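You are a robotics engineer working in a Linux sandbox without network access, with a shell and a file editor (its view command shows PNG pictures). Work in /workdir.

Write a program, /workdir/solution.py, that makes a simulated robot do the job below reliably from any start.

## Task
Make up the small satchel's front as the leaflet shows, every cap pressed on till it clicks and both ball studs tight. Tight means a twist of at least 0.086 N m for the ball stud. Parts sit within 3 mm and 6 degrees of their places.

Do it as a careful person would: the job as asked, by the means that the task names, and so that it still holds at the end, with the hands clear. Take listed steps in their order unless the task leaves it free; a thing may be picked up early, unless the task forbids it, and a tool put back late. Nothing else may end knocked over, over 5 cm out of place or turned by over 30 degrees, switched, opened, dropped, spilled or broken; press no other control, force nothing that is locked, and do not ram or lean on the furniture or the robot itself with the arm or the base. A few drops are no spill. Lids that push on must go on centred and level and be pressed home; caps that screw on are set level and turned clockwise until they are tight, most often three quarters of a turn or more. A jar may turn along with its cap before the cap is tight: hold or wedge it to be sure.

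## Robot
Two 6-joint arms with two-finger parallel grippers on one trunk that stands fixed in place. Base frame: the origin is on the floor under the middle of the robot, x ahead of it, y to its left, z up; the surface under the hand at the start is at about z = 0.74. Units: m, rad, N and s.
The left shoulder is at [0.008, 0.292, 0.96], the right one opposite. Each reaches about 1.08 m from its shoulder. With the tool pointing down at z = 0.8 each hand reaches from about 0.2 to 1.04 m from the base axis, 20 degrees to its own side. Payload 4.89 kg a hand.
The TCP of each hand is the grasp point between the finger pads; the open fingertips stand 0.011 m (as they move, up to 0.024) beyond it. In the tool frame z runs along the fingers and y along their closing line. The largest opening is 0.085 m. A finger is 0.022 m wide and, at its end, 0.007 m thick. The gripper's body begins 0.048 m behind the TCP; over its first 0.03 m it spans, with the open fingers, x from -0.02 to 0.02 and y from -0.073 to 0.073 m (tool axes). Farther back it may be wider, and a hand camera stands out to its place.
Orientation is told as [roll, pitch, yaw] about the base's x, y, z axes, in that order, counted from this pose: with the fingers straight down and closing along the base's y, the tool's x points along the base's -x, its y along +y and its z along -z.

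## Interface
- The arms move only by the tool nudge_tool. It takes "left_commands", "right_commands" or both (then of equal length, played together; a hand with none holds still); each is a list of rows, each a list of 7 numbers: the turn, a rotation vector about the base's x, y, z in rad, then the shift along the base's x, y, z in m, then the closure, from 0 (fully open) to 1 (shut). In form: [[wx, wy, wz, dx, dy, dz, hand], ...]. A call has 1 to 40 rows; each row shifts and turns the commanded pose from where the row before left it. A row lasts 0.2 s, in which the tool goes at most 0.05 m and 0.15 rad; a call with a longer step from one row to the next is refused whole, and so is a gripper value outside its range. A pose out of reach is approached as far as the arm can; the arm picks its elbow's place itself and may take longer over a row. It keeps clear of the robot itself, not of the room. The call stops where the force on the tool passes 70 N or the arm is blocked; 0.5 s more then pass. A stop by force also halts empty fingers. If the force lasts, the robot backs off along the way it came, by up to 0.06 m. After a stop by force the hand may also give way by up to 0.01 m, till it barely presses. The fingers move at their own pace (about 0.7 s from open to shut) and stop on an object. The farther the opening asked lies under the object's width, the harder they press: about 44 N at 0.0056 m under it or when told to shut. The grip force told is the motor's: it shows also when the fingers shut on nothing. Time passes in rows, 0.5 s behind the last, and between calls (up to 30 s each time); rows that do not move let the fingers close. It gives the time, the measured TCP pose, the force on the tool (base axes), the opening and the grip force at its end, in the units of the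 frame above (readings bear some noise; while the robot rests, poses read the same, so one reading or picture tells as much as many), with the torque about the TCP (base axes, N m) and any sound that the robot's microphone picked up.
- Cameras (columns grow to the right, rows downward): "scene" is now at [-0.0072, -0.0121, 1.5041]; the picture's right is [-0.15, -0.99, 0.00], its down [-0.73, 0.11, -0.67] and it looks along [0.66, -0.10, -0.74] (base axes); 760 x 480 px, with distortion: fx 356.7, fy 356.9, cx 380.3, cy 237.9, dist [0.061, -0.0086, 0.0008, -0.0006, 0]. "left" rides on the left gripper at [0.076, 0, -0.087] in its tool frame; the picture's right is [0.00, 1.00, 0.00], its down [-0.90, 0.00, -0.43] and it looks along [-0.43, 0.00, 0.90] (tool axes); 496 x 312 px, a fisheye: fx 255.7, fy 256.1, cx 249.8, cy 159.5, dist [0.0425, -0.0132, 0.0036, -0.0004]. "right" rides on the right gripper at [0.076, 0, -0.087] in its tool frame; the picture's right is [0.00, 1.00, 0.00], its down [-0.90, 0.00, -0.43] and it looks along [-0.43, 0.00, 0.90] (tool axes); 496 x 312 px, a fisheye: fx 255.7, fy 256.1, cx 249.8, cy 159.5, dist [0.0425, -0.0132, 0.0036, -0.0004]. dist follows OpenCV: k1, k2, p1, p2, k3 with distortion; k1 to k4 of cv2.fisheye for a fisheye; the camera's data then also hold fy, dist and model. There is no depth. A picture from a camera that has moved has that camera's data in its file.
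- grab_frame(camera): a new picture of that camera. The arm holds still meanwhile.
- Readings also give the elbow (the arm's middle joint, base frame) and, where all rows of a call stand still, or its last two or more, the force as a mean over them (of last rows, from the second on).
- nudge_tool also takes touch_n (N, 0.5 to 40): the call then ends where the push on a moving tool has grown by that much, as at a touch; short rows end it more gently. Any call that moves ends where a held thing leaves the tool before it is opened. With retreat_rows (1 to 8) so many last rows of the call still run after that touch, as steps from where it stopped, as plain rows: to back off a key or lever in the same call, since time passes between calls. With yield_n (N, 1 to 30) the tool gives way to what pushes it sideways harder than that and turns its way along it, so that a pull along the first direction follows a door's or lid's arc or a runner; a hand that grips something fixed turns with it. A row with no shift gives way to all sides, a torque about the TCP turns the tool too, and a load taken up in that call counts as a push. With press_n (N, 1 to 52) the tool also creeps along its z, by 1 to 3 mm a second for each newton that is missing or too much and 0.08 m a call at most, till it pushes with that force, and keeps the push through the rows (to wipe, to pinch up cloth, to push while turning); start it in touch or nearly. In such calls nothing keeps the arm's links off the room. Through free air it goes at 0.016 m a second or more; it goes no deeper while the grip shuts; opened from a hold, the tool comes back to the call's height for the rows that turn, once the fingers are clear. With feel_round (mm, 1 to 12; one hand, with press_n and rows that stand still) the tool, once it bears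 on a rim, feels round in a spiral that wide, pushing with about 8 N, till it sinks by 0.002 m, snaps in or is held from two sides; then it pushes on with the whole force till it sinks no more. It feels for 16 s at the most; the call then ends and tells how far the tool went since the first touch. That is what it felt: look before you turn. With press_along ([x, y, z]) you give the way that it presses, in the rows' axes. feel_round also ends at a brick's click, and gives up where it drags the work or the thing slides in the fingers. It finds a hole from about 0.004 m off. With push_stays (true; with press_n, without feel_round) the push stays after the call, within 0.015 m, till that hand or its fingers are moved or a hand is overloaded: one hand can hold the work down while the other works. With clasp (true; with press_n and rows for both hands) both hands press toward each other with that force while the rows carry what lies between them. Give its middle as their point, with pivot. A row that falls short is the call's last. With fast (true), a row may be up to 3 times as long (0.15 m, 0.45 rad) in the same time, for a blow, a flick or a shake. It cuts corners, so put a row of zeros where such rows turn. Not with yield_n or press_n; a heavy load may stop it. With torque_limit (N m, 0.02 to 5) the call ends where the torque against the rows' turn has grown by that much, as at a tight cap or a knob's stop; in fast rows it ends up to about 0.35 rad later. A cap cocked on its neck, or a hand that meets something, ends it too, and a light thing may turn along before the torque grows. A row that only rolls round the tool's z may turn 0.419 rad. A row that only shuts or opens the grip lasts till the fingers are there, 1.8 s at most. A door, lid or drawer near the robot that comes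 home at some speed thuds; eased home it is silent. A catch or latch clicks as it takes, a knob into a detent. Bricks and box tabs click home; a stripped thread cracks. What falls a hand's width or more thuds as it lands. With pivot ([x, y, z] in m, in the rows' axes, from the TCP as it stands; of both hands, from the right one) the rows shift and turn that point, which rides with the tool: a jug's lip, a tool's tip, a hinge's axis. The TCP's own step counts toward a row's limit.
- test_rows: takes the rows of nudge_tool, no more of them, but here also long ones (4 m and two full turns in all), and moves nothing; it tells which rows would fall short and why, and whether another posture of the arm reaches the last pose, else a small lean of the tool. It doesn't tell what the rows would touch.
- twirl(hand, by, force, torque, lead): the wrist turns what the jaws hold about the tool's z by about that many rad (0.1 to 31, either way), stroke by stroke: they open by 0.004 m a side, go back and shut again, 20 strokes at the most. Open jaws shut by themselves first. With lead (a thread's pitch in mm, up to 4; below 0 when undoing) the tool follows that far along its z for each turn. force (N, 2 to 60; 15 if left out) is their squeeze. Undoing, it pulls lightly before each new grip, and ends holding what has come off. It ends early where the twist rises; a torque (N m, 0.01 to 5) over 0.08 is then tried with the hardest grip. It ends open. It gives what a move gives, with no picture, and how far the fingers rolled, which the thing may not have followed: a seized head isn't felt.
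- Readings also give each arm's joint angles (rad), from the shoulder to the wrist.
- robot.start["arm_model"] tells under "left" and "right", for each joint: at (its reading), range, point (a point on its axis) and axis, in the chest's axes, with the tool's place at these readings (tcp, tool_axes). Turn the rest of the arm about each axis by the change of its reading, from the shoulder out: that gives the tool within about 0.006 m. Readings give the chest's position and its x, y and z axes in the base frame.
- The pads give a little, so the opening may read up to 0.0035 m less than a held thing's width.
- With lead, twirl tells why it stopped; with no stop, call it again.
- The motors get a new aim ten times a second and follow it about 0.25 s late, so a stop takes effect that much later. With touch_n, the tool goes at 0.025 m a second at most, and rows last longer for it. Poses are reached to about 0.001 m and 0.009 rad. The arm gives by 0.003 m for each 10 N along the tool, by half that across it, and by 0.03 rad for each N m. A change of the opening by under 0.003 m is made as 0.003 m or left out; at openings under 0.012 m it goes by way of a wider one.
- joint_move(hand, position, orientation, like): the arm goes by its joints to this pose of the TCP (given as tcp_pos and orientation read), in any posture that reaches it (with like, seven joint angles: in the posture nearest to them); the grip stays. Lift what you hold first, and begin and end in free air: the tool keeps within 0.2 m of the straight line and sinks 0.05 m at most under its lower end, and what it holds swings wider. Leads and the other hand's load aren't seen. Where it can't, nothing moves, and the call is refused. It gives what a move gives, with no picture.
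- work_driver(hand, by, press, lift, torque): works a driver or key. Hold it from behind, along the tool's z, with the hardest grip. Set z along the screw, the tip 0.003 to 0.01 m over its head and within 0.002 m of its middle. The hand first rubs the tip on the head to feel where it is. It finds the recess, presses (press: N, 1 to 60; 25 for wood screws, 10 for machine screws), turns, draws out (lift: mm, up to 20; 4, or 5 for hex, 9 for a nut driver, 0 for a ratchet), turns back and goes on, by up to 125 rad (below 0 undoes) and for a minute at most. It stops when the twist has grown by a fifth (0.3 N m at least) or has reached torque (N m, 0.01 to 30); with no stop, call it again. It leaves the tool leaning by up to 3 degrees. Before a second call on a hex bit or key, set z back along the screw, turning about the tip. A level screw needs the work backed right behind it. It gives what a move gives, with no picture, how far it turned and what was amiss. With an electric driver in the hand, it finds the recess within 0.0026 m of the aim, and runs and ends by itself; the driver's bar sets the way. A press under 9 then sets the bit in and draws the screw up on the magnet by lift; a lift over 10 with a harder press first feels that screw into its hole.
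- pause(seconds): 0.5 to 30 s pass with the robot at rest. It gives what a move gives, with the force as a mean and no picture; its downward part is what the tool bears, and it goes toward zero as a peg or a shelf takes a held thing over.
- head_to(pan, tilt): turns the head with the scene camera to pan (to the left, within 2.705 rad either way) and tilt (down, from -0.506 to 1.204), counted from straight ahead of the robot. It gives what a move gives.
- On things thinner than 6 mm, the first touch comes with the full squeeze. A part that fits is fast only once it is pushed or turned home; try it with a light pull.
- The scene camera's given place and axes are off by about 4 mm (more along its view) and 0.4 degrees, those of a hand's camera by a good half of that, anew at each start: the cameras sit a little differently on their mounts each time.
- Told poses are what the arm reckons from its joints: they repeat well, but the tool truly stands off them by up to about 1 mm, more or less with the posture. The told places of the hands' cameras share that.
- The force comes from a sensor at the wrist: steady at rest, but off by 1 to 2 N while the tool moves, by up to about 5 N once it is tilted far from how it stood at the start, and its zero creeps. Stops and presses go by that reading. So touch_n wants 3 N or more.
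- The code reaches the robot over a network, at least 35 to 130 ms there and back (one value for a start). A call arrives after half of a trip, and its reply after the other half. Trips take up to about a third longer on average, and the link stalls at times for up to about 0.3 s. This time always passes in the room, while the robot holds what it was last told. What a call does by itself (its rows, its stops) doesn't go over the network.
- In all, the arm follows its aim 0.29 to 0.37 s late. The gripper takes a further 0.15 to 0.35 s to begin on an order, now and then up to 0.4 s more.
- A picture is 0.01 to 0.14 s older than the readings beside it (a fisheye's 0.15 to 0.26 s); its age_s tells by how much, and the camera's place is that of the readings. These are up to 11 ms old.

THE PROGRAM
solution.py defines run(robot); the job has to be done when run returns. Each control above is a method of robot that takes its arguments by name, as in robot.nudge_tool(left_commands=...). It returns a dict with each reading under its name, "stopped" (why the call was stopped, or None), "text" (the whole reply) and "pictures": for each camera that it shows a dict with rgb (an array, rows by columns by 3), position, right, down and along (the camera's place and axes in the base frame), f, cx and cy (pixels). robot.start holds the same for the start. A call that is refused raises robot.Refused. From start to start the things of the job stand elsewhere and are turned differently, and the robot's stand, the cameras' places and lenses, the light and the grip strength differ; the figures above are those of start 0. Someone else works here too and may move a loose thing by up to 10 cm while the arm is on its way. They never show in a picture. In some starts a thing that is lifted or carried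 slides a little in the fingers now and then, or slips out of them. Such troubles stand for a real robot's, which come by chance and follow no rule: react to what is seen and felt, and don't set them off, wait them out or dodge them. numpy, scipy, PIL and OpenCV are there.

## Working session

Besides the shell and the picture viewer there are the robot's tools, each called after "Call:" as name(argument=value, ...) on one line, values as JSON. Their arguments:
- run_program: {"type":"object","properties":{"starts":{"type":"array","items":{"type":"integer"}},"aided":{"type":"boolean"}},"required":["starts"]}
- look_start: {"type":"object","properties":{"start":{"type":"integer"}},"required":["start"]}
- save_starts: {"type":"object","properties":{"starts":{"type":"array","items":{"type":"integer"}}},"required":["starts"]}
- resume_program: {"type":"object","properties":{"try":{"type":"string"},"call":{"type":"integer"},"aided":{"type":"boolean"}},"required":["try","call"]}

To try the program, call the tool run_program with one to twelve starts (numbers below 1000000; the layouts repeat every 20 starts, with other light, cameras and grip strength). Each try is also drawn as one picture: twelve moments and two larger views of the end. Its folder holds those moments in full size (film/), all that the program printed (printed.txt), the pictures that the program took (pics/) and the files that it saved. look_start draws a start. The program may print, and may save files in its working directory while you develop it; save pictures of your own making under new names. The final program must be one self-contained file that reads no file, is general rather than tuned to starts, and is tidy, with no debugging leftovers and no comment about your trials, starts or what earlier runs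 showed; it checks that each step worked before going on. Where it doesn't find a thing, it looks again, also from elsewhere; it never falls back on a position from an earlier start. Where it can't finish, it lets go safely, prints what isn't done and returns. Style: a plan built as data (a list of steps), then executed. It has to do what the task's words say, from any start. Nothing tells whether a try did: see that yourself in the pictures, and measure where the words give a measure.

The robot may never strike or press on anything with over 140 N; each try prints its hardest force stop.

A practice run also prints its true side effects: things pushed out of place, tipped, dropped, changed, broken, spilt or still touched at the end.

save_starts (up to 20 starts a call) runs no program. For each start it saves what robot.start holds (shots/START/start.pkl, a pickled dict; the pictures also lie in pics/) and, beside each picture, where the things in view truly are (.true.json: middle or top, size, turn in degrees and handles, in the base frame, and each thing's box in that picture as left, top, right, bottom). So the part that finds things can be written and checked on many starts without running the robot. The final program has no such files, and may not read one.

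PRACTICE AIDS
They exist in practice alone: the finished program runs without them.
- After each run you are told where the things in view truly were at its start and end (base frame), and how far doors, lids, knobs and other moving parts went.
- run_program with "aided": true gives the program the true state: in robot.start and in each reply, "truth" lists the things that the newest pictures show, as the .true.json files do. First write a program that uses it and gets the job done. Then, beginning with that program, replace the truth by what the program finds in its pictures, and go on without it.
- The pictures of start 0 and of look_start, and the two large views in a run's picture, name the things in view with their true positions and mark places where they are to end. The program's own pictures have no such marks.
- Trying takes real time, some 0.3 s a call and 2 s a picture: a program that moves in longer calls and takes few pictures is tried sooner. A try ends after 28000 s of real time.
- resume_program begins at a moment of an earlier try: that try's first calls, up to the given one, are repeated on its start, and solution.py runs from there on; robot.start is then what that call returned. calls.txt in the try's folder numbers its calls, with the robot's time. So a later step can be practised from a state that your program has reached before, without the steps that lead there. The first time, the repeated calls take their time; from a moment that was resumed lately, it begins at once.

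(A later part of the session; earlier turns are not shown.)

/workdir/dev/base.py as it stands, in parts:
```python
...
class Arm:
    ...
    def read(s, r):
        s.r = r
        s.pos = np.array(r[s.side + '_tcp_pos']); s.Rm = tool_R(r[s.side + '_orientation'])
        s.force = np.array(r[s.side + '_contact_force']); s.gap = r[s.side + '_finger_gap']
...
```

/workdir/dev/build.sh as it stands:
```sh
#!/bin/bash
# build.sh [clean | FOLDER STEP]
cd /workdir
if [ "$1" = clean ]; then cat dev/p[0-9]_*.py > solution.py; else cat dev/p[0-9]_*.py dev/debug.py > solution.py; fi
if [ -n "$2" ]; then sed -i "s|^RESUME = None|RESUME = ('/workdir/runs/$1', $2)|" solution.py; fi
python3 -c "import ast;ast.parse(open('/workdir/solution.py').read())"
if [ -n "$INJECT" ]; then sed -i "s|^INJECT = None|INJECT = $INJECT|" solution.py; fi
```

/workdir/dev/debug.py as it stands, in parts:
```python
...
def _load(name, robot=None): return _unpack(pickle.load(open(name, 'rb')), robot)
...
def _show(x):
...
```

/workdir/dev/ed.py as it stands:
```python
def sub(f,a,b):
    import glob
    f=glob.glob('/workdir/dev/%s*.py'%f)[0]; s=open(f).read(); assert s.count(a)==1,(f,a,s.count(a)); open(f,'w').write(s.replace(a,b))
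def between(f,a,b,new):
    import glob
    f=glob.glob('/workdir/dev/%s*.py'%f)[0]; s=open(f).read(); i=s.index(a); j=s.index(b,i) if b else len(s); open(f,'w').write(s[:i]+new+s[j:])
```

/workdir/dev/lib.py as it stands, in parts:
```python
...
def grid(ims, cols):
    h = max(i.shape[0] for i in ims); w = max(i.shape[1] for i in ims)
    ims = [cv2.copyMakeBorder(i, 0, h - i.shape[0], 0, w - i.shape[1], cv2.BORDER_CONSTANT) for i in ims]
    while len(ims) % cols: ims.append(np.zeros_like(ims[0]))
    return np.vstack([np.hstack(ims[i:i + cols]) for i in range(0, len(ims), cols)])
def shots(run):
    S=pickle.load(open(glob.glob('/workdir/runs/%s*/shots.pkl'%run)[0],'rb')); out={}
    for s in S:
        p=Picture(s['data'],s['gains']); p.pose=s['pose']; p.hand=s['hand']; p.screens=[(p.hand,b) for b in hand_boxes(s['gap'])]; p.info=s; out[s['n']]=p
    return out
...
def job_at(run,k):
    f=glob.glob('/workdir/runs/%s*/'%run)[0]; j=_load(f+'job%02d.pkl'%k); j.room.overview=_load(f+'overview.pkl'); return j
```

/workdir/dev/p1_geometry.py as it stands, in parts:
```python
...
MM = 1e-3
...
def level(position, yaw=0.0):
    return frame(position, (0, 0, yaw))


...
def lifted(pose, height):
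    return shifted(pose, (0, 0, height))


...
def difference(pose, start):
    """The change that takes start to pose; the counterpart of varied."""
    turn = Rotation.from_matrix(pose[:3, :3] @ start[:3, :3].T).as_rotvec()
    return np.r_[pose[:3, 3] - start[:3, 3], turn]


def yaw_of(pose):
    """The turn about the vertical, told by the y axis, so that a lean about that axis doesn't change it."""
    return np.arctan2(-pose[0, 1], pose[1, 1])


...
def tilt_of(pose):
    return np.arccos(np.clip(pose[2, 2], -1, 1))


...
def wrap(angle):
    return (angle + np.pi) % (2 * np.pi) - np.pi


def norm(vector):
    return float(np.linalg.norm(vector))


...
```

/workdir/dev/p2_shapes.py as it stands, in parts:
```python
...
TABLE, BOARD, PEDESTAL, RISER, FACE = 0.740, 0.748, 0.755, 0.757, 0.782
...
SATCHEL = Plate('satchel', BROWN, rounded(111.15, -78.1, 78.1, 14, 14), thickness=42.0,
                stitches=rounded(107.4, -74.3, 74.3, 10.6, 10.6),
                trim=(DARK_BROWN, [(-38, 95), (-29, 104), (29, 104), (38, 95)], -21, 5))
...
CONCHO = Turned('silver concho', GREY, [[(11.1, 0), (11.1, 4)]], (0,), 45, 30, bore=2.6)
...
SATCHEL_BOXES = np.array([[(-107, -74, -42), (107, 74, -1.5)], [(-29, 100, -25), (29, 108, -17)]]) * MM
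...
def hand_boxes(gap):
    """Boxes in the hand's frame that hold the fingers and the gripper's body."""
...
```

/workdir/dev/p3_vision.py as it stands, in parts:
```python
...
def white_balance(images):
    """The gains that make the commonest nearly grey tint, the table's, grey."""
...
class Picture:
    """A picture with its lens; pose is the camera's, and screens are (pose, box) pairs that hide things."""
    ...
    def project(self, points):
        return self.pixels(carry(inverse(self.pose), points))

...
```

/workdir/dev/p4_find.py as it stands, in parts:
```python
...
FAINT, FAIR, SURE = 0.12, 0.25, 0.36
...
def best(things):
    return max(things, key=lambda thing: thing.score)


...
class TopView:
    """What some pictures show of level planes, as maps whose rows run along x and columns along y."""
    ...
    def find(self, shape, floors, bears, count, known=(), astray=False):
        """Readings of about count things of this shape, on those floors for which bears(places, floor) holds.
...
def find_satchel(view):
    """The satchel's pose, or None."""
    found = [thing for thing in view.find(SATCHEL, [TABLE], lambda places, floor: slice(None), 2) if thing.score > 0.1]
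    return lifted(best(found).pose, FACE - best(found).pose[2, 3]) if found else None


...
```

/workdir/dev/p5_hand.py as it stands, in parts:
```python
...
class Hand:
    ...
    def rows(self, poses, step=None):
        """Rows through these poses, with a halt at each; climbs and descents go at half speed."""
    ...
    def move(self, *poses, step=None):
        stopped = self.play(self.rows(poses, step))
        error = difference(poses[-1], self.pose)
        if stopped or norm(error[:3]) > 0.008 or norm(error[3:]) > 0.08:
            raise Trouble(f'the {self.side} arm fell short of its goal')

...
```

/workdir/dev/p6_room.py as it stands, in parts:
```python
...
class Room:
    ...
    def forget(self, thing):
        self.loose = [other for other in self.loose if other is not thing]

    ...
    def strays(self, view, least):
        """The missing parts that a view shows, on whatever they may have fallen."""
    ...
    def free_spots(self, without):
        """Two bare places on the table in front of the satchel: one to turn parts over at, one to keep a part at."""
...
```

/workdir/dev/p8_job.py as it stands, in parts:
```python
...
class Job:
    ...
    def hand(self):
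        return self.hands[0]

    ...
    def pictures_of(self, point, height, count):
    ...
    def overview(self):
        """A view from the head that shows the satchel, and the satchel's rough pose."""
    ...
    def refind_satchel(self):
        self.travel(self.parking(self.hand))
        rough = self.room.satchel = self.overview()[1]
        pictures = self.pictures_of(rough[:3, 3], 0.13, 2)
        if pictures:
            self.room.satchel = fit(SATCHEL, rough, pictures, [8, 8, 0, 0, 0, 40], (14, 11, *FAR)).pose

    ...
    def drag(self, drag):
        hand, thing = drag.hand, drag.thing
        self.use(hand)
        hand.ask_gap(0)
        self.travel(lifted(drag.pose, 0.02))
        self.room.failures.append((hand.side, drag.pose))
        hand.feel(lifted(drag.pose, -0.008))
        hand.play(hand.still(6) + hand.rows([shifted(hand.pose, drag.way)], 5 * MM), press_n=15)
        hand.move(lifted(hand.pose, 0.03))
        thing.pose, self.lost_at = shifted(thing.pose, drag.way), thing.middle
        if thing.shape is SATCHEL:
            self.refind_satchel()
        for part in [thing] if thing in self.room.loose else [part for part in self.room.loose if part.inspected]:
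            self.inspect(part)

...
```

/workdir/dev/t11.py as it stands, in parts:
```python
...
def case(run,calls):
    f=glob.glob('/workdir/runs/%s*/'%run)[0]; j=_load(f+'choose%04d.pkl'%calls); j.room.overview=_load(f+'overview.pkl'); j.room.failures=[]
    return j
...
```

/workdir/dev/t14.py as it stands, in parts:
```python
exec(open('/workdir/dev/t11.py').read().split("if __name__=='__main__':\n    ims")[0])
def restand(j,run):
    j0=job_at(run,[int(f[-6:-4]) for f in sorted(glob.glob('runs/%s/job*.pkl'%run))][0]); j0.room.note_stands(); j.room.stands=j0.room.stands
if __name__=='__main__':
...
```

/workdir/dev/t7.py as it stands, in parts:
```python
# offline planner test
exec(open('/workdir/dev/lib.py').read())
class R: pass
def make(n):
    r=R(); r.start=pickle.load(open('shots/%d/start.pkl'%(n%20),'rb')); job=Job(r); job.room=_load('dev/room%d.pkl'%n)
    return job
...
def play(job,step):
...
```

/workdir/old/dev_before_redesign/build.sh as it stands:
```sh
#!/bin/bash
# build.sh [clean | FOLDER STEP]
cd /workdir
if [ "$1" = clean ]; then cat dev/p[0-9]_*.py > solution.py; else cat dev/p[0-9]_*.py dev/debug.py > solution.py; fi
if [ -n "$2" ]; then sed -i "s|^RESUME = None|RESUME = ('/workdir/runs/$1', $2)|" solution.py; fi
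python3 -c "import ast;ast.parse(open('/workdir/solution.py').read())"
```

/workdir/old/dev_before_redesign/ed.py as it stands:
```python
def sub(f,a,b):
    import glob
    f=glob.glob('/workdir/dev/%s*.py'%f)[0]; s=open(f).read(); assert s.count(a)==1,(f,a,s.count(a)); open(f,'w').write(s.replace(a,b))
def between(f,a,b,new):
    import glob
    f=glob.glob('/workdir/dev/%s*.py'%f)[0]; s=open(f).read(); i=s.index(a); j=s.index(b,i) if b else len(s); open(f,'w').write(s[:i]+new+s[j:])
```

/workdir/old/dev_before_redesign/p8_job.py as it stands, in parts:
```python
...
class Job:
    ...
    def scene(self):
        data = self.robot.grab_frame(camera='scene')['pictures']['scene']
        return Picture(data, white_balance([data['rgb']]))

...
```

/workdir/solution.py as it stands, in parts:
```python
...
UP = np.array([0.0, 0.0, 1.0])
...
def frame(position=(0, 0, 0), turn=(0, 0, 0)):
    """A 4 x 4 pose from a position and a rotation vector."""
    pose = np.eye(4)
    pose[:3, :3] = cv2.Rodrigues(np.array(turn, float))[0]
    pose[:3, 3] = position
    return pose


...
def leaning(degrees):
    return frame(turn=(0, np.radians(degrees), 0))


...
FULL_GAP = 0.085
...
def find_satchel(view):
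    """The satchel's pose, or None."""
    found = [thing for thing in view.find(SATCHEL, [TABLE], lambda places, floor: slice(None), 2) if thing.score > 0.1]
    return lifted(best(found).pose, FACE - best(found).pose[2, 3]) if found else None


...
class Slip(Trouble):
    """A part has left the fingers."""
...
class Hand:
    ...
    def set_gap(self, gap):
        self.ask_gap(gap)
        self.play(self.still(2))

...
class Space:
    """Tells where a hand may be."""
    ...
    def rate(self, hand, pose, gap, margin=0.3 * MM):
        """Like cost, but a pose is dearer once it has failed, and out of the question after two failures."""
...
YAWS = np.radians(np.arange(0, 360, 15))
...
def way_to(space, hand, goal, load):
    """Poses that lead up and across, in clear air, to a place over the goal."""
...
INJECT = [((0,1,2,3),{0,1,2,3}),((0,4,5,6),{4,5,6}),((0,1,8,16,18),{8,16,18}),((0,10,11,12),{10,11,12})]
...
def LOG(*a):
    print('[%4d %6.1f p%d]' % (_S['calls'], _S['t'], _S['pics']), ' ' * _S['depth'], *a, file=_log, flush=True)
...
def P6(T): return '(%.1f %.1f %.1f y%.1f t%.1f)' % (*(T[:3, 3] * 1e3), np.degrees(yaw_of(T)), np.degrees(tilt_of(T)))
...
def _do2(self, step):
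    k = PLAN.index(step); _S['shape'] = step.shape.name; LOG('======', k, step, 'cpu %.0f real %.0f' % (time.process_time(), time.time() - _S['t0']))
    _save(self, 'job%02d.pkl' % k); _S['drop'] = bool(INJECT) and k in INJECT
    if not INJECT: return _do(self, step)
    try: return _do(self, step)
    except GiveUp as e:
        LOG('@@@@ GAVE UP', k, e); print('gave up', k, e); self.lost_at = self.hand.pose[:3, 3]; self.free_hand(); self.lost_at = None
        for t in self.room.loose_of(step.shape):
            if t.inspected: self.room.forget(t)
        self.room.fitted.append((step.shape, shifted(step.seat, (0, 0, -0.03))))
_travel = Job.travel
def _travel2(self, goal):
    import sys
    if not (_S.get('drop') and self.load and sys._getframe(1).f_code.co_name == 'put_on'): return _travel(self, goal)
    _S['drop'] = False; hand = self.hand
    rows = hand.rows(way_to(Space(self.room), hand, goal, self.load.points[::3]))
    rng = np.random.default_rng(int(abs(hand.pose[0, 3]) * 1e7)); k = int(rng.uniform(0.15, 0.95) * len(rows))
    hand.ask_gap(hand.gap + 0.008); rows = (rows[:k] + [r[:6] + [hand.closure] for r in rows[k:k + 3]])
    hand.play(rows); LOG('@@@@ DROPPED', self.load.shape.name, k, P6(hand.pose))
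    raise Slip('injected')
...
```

View /workdir/pics/cases.png

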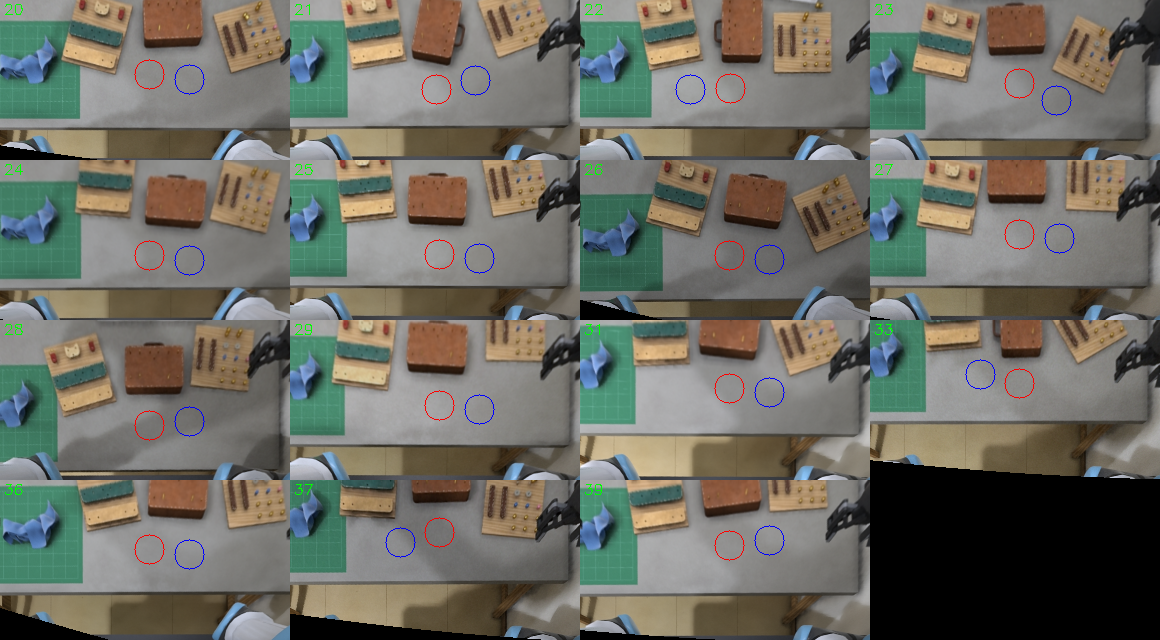

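```bash
cd /workdir; export OMP_NUM_THREADS=1 OPENBLAS_NUM_THREADS=1; cat > /tmp/e.py <<'E'
exec(open('/workdir/dev/ed.py').read())
sub('p8',"""        rough = self.room.satchel = self.overview()[1]
        pictures = self.pictures_of(rough[:3, 3], 0.13, 2)
""","""        rough = self.overview()[1]
        if abs(wrap(yaw_of(rough) - yaw_of(self.room.satchel))) > np.pi / 2:
            rough = rough @ level((0, 0, 0), np.pi)
        self.room.satchel = rough
        pictures = self.pictures_of(rough[:3, 3], 0.13, 2)
""")
sub('p8',"""        hand.move(lifted(hand.pose, 0.03))
        thing.pose,""","""        hand.play(hand.rows([lifted(hand.pose, 0.035)]))
        thing.pose,""")
E
python3 /tmp/e.py; ls runs/021_start108/pics | grep scene | tr '\n' ' '; ls runs/019_start45/film | tr '\n' ' '; cat > dev/t17.py <<'E'
exec(open('/workdir/dev/lib.py').read())
def sat(data):
    v=TopView([Picture(data,white_balance([data['rgb']]))],(0.7,0),(0.42,0.72),3*MM)
    f=v.find(SATCHEL,[TABLE],lambda p,f:slice(None),2); return ' '.join(_show(t)[7:] for t in sorted(f,key=lambda t:-t.score)[:2])
def load(png):
    d=json.load(open(png[:-4]+'.json')); d['rgb']=cv2.imread(png)[:,:,::-1].copy(); return d
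for n in (20,21,22,23,24,25,26,27,28,29,31,33,36,37,39):
    r=_load('dev/room%d.pkl'%n); v=r.overview; v.cache={}; s=find_satchel(v); print(n,None if s is None else np.round(difference(s,r.satchel)[[0,1,5]]*1e3),end='; ')
print()
for png in sorted(glob.glob('runs/021_start10[38]/pics/*scene.png')+glob.glob('runs/019_start4*/pics/*scene.png')):
    if int(os.path.basename(png)[:3])>12: print(png[5:],sat(load(png)))
E
python3 dev/t17.py 2>&1 | tail -22
```

```text
000_scene.json 000_scene.png 003_scene.json 003_scene.png 243_scene.json 243_scene.png 245_scene.json 245_scene.png 247_scene.json 247_scene.png 249_scene.json 249_scene.png 00_0s.png 01_49s.png 02_111s.png 03_141s.png 04_200s.png 05_285s.png 06_394s.png 07_542s.png 08_780s.png 09_954s.png 10_1131s.png 11_1315s.png 20 [-6.  4. -4.]; 21 [2. 2. 1.]; 22 [ 0. -5. -3.]; 23 [ 1.  6. -6.]; 24 [-4.  0.  3.]; 25 [ 2. -1. -6.]; 26 [-0. -2.  5.]; 27 [ 1.  4. -4.]; 28 [ 5. -1.  4.]; 29 [  4.   1. -11.]; 31 [-0.  0. -5.]; 33 [ 1.  5. -0.]; 36 [ 9. -3.  0.]; 37 [1. 5. 4.]; 39 [5. 2. 8.]; 
019_start44/pics/563_scene.png (430.9 -401.5 779.6 y-14.9 t0.0) s0.16
019_start44/pics/596_scene.png (431.0 -401.5 779.4 y-14.8 t0.0) s0.16
019_start44/pics/629_scene.png (431.0 -401.6 779.5 y-14.9 t0.0) s0.17
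019_start44/pics/662_scene.png (430.9 -401.4 779.7 y-14.9 t0.0) s0.17
019_start44/pics/695_scene.png (430.9 -401.4 779.6 y-14.9 t0.0) s0.17
019_start44/pics/729_scene.png (431.0 -401.5 779.6 y-14.9 t0.0) s0.17
019_start44/pics/762_scene.png (431.0 -401.6 779.6 y-14.9 t0.0) s0.17
019_start44/pics/795_scene.png (431.0 -401.5 779.4 y-14.8 t0.0) s0.17
021_start103/pics/312_scene.png (671.9 -117.9 780.2 y-88.7 t0.0) s0.38 (609.2 -119.1 781.4 y91.0 t0.0) s0.15
021_start103/pics/376_scene.png (671.9 -118.0 780.2 y-88.7 t0.0) s0.37 (609.2 -119.1 781.3 y-89.0 t0.0) s0.15
021_start103/pics/385_scene.png (672.0 -117.8 780.2 y-88.6 t0.0) s0.37 (608.8 -119.0 781.2 y-89.1 t0.0) s0.15
021_start108/pics/243_scene.png (570.8 -35.2 779.6 y-89.2 t0.0) s0.43 (505.2 -35.6 779.7 y-89.1 t0.0) s0.05
021_start108/pics/245_scene.png (571.3 -35.2 778.8 y-89.3 t0.0) s0.47 (483.1 -35.7 779.7 y90.4 t0.0) s0.10
021_start108/pics/247_scene.png (572.7 -38.8 780.3 y-89.3 t0.0) s0.47 (508.4 -40.4 782.0 y-87.9 t0.0) s0.03
021_start108/pics/249_scene.png (572.1 -31.3 777.0 y-89.4 t0.0) s0.48 (482.1 -32.5 780.1 y-89.4 t0.0) s0.10
```

```bash
cd /workdir; export OMP_NUM_THREADS=1 OPENBLAS_NUM_THREADS=1; cat > dev/t18.py <<'E'
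exec(open('/workdir/dev/t11.py').read().split("CASES=")[0])
out=[]
for n in (20,21,22,23,24,25,26,27,28,29,31,33,36,37,39):
    r=_load('dev/room%d.pkl'%n); v=r.overview; v.cache={}; f=v.find(SATCHEL,[TABLE],lambda p,f:slice(None),2); out.append(best(f).score)
print('head',np.array(out)); out=[]
for run in sorted(glob.glob('runs/021_start*')):
    S=shots(run[5:]); j=job_at(run[5:],[int(f[-6:-4]) for f in sorted(glob.glob(run+'/job*.pkl'))][0]); ks=sorted(S)
    for sel in (ks[:3],ks[6:9]):
        f=TopView([S[k] for k in sel],j.room.satchel[:3,3],0.22).find(SATCHEL,[TABLE],lambda p,f:slice(None),2); out.append(best(f).score if f else 0)
print('hands',np.array(out))
# caps read as slanted in run 021: what is read now
for run in sorted(glob.glob('runs/021_start*')):
    S=shots(run[5:]); seen=[]
    for f in sorted(glob.glob(run+'/choose*.pkl')):
        calls=int(f[-8:-4]); j=case(run[5:],calls)
        for t in j.room.loose:
            if t.inspected and isinstance(t.shape,Turned) and abs(np.degrees(tilt_of(t.pose))-t.resting_tilt)>12 and not any(norm(t.middle-s)<0.004 for s in seen):
                seen.append(t.middle); pics=[p for k,p in sorted(S.items()) if p.info['call']<=calls][-3:]
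                for p in pics: p.screens+=[(j.room.satchel,b) for b in SATCHEL_BOXES]
                j.room.forget(t); r=j.room.strays(TopView(pics,t.middle,0.07),FAINT)
                print(run[-3:],calls,'was',_show(t),'now',[_show(x) for x in r[:1]])
E
python3 dev/t18.py 2>&1 | cut -c1-200 | tail -30
```

```text
head [0.46 0.43 0.45 0.39 0.39 0.32 0.39 0.35 0.31 0.3  0.41 0.41 0.43 0.43 0.42]
hands [0.39 0.05 0.46 0.13 0.45 0.38 0.46 0.05 0.46 0.3  0.51 0.03 0.4  0.05 0.48 0.13 0.64 0.4  0.49 0.   0.4  0.38 0.47 0.05]
100 287 was rivet cap(505.9 -80.6 740.8 y-4.7 t63.9) s0.59 now ['rivet cap(503.9 -80.3 740.0 y0.0 t0.0) s0.49']
105 150 was eye cap(713.9 -267.3 753.7 y98.1 t70.8) s0.51 now ['eye cap(713.9 -267.3 753.7 y155.8 t70.8) s0.51']
106 118 was silver concho(607.3 -306.2 745.8 y-5.3 t31.4) s0.60 now ['silver concho(607.3 -306.2 745.8 y-6.8 t31.5) s0.60']
108 150 was rivet cap(534.0 -190.6 743.2 y179.5 t27.6) s0.54 now ['rivet cap(535.5 -191.1 740.0 y0.0 t0.0) s0.45']
108 202 was rivet cap(522.1 -191.2 740.2 y2.2 t33.2) s0.60 now ['rivet cap(522.2 -190.1 740.0 y0.0 t0.0) s0.48']
```

```bash
cd /workdir; export OMP_NUM_THREADS=1 OPENBLAS_NUM_THREADS=1; cat > dev/t18.py <<'E'
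exec(open('/workdir/dev/t11.py').read().split("CASES=")[0])
out=[]; ims=[]
for run in sorted(glob.glob('runs/021_start*')):
    L=pickle.load(open(run+'/shots.pkl','rb')); j=job_at(run[5:],[int(f[-6:-4]) for f in sorted(glob.glob(run+'/job*.pkl'))][0])
    for side in ('left','right'):
        P=[]
        for s in [s for s in L if s['side']==side][:3]:
            p=Picture(s['data'],s['gains']); p.pose=s['pose']; p.screens=[(s['hand'],b) for b in hand_boxes(s['gap'])]; P.append(p)
        f=TopView(P,j.room.satchel[:3,3],0.22).find(SATCHEL,[TABLE],lambda p,f:slice(None),2); out.append(best(f).score if f else 0)
    S=shots(run[5:]); seen=[]
    for f in sorted(glob.glob(run+'/choose*.pkl')):
        calls=int(f[-8:-4]); j2=case(run[5:],calls)
        for t in j2.room.loose:
            if t.inspected and t.shape is CONCHO and not any(norm(t.middle-s)<0.01 for s in seen):
                seen.append(t.middle); p=[p for k,p in sorted(S.items()) if p.info['call']<=calls][-2]; u,v=p.project(t.middle)
                im=cv2.resize(cv2.getRectSubPix((np.clip(p.rgb*0.9,0,1)[:,:,::-1]*255).astype(np.uint8),(56,56),(float(u),float(v))),(168,168),interpolation=cv2.INTER_CUBIC)
                cv2.putText(im,'%s/%d'%(run[-3:],calls),(3,14),0,0.5,(0,255,0),1); ims.append(im)
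print('hands',np.array(out)); cv2.imwrite('pics/cases.png',grid(ims,7))
E
python3 dev/t18.py 2>&1 | cut -c1-200 | tail -30
```

```text
hands [0.47 0.65 0.53 0.32 0.42 0.38 0.6  0.33 0.51 0.41 0.52 0.63 0.37 0.38 0.36 0.64 0.38 0.38 0.42 0.6  0.37 0.56 0.35 0.48]
```

View /workdir/pics/cases.png

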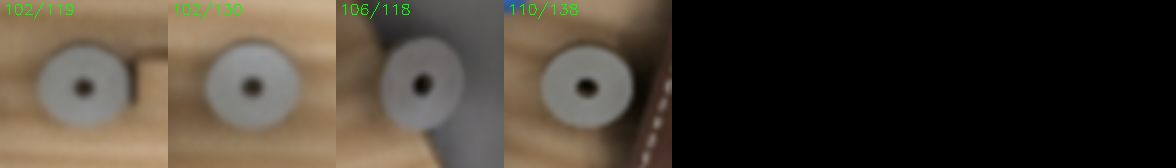

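```bash
cd /workdir; export OMP_NUM_THREADS=1 OPENBLAS_NUM_THREADS=1; cat > /tmp/e.py <<'E'
exec(open('/workdir/dev/ed.py').read())
sub('p4',"if thing.score > 0.1]","if thing.score > 0.2]")
sub('debug',"_S['drop'] = bool(INJECT) and k in INJECT","_S['drop'] = bool(INJECT) and (k in INJECT or k + 100 in INJECT); _S['flip'] = bool(INJECT) and k + 100 in INJECT")
sub('debug',"""    rows = hand.rows(way_to(""","""    if _S['flip']:
        space = Space(self.room); spot = self.room.free_spots(None)[0]
        pose = min((level(spot + 0.028 * UP, yaw) @ leaning(76) for yaw in YAWS), key=lambda p: space.rate(hand, p, 0.03))
        _travel(self, pose); hand.set_gap(FULL_GAP); hand.move(hand.pose @ frame(0.04 * UP)); LOG('@@@@ TIPPED', self.load.shape.name, P6(hand.pose))
        raise Slip('injected')
    rows = hand.rows(way_to(""")
E
python3 /tmp/e.py; INJECT="[((0,1,2,3),{0,102,3}),((0,4,5,6,7),{4,105,6,7}),((0,1,8,9,13),{8,9,13}),((0,10,11,12),{10,11,112}),((0,1,8,16,18),{1,16,18}),((0,4,5,6),{4,5,106})]" dev/build.sh; grep -n "^INJECT" solution.py | cut -c1-80; python3 dev/t7.py 20 37 2>&1 | cut -c1-600
```

```text
1827:INJECT = [((0,1,2,3),{0,102,3}),((0,4,5,6,7),{4,105,6,7}),((0,1,8,9,13),{8,
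20 29s ring r c7.0 l-30 y-14>3 | ballS r c29.4 l0 y45>-0 STAGE(t0 part 90 drop 0) | ballS r c13.8 l38 y-0>0 STAGE(t52 part 0 drop 0)
37 20s ring l c6.5 l-30 y-4>2 | ballS r c12.0 l-15 y-53>90 STAGE(t75 part 0 drop 0) | ballS r c15.5 l38 y61>-0 STAGE(t52 part 0 drop 0)
```

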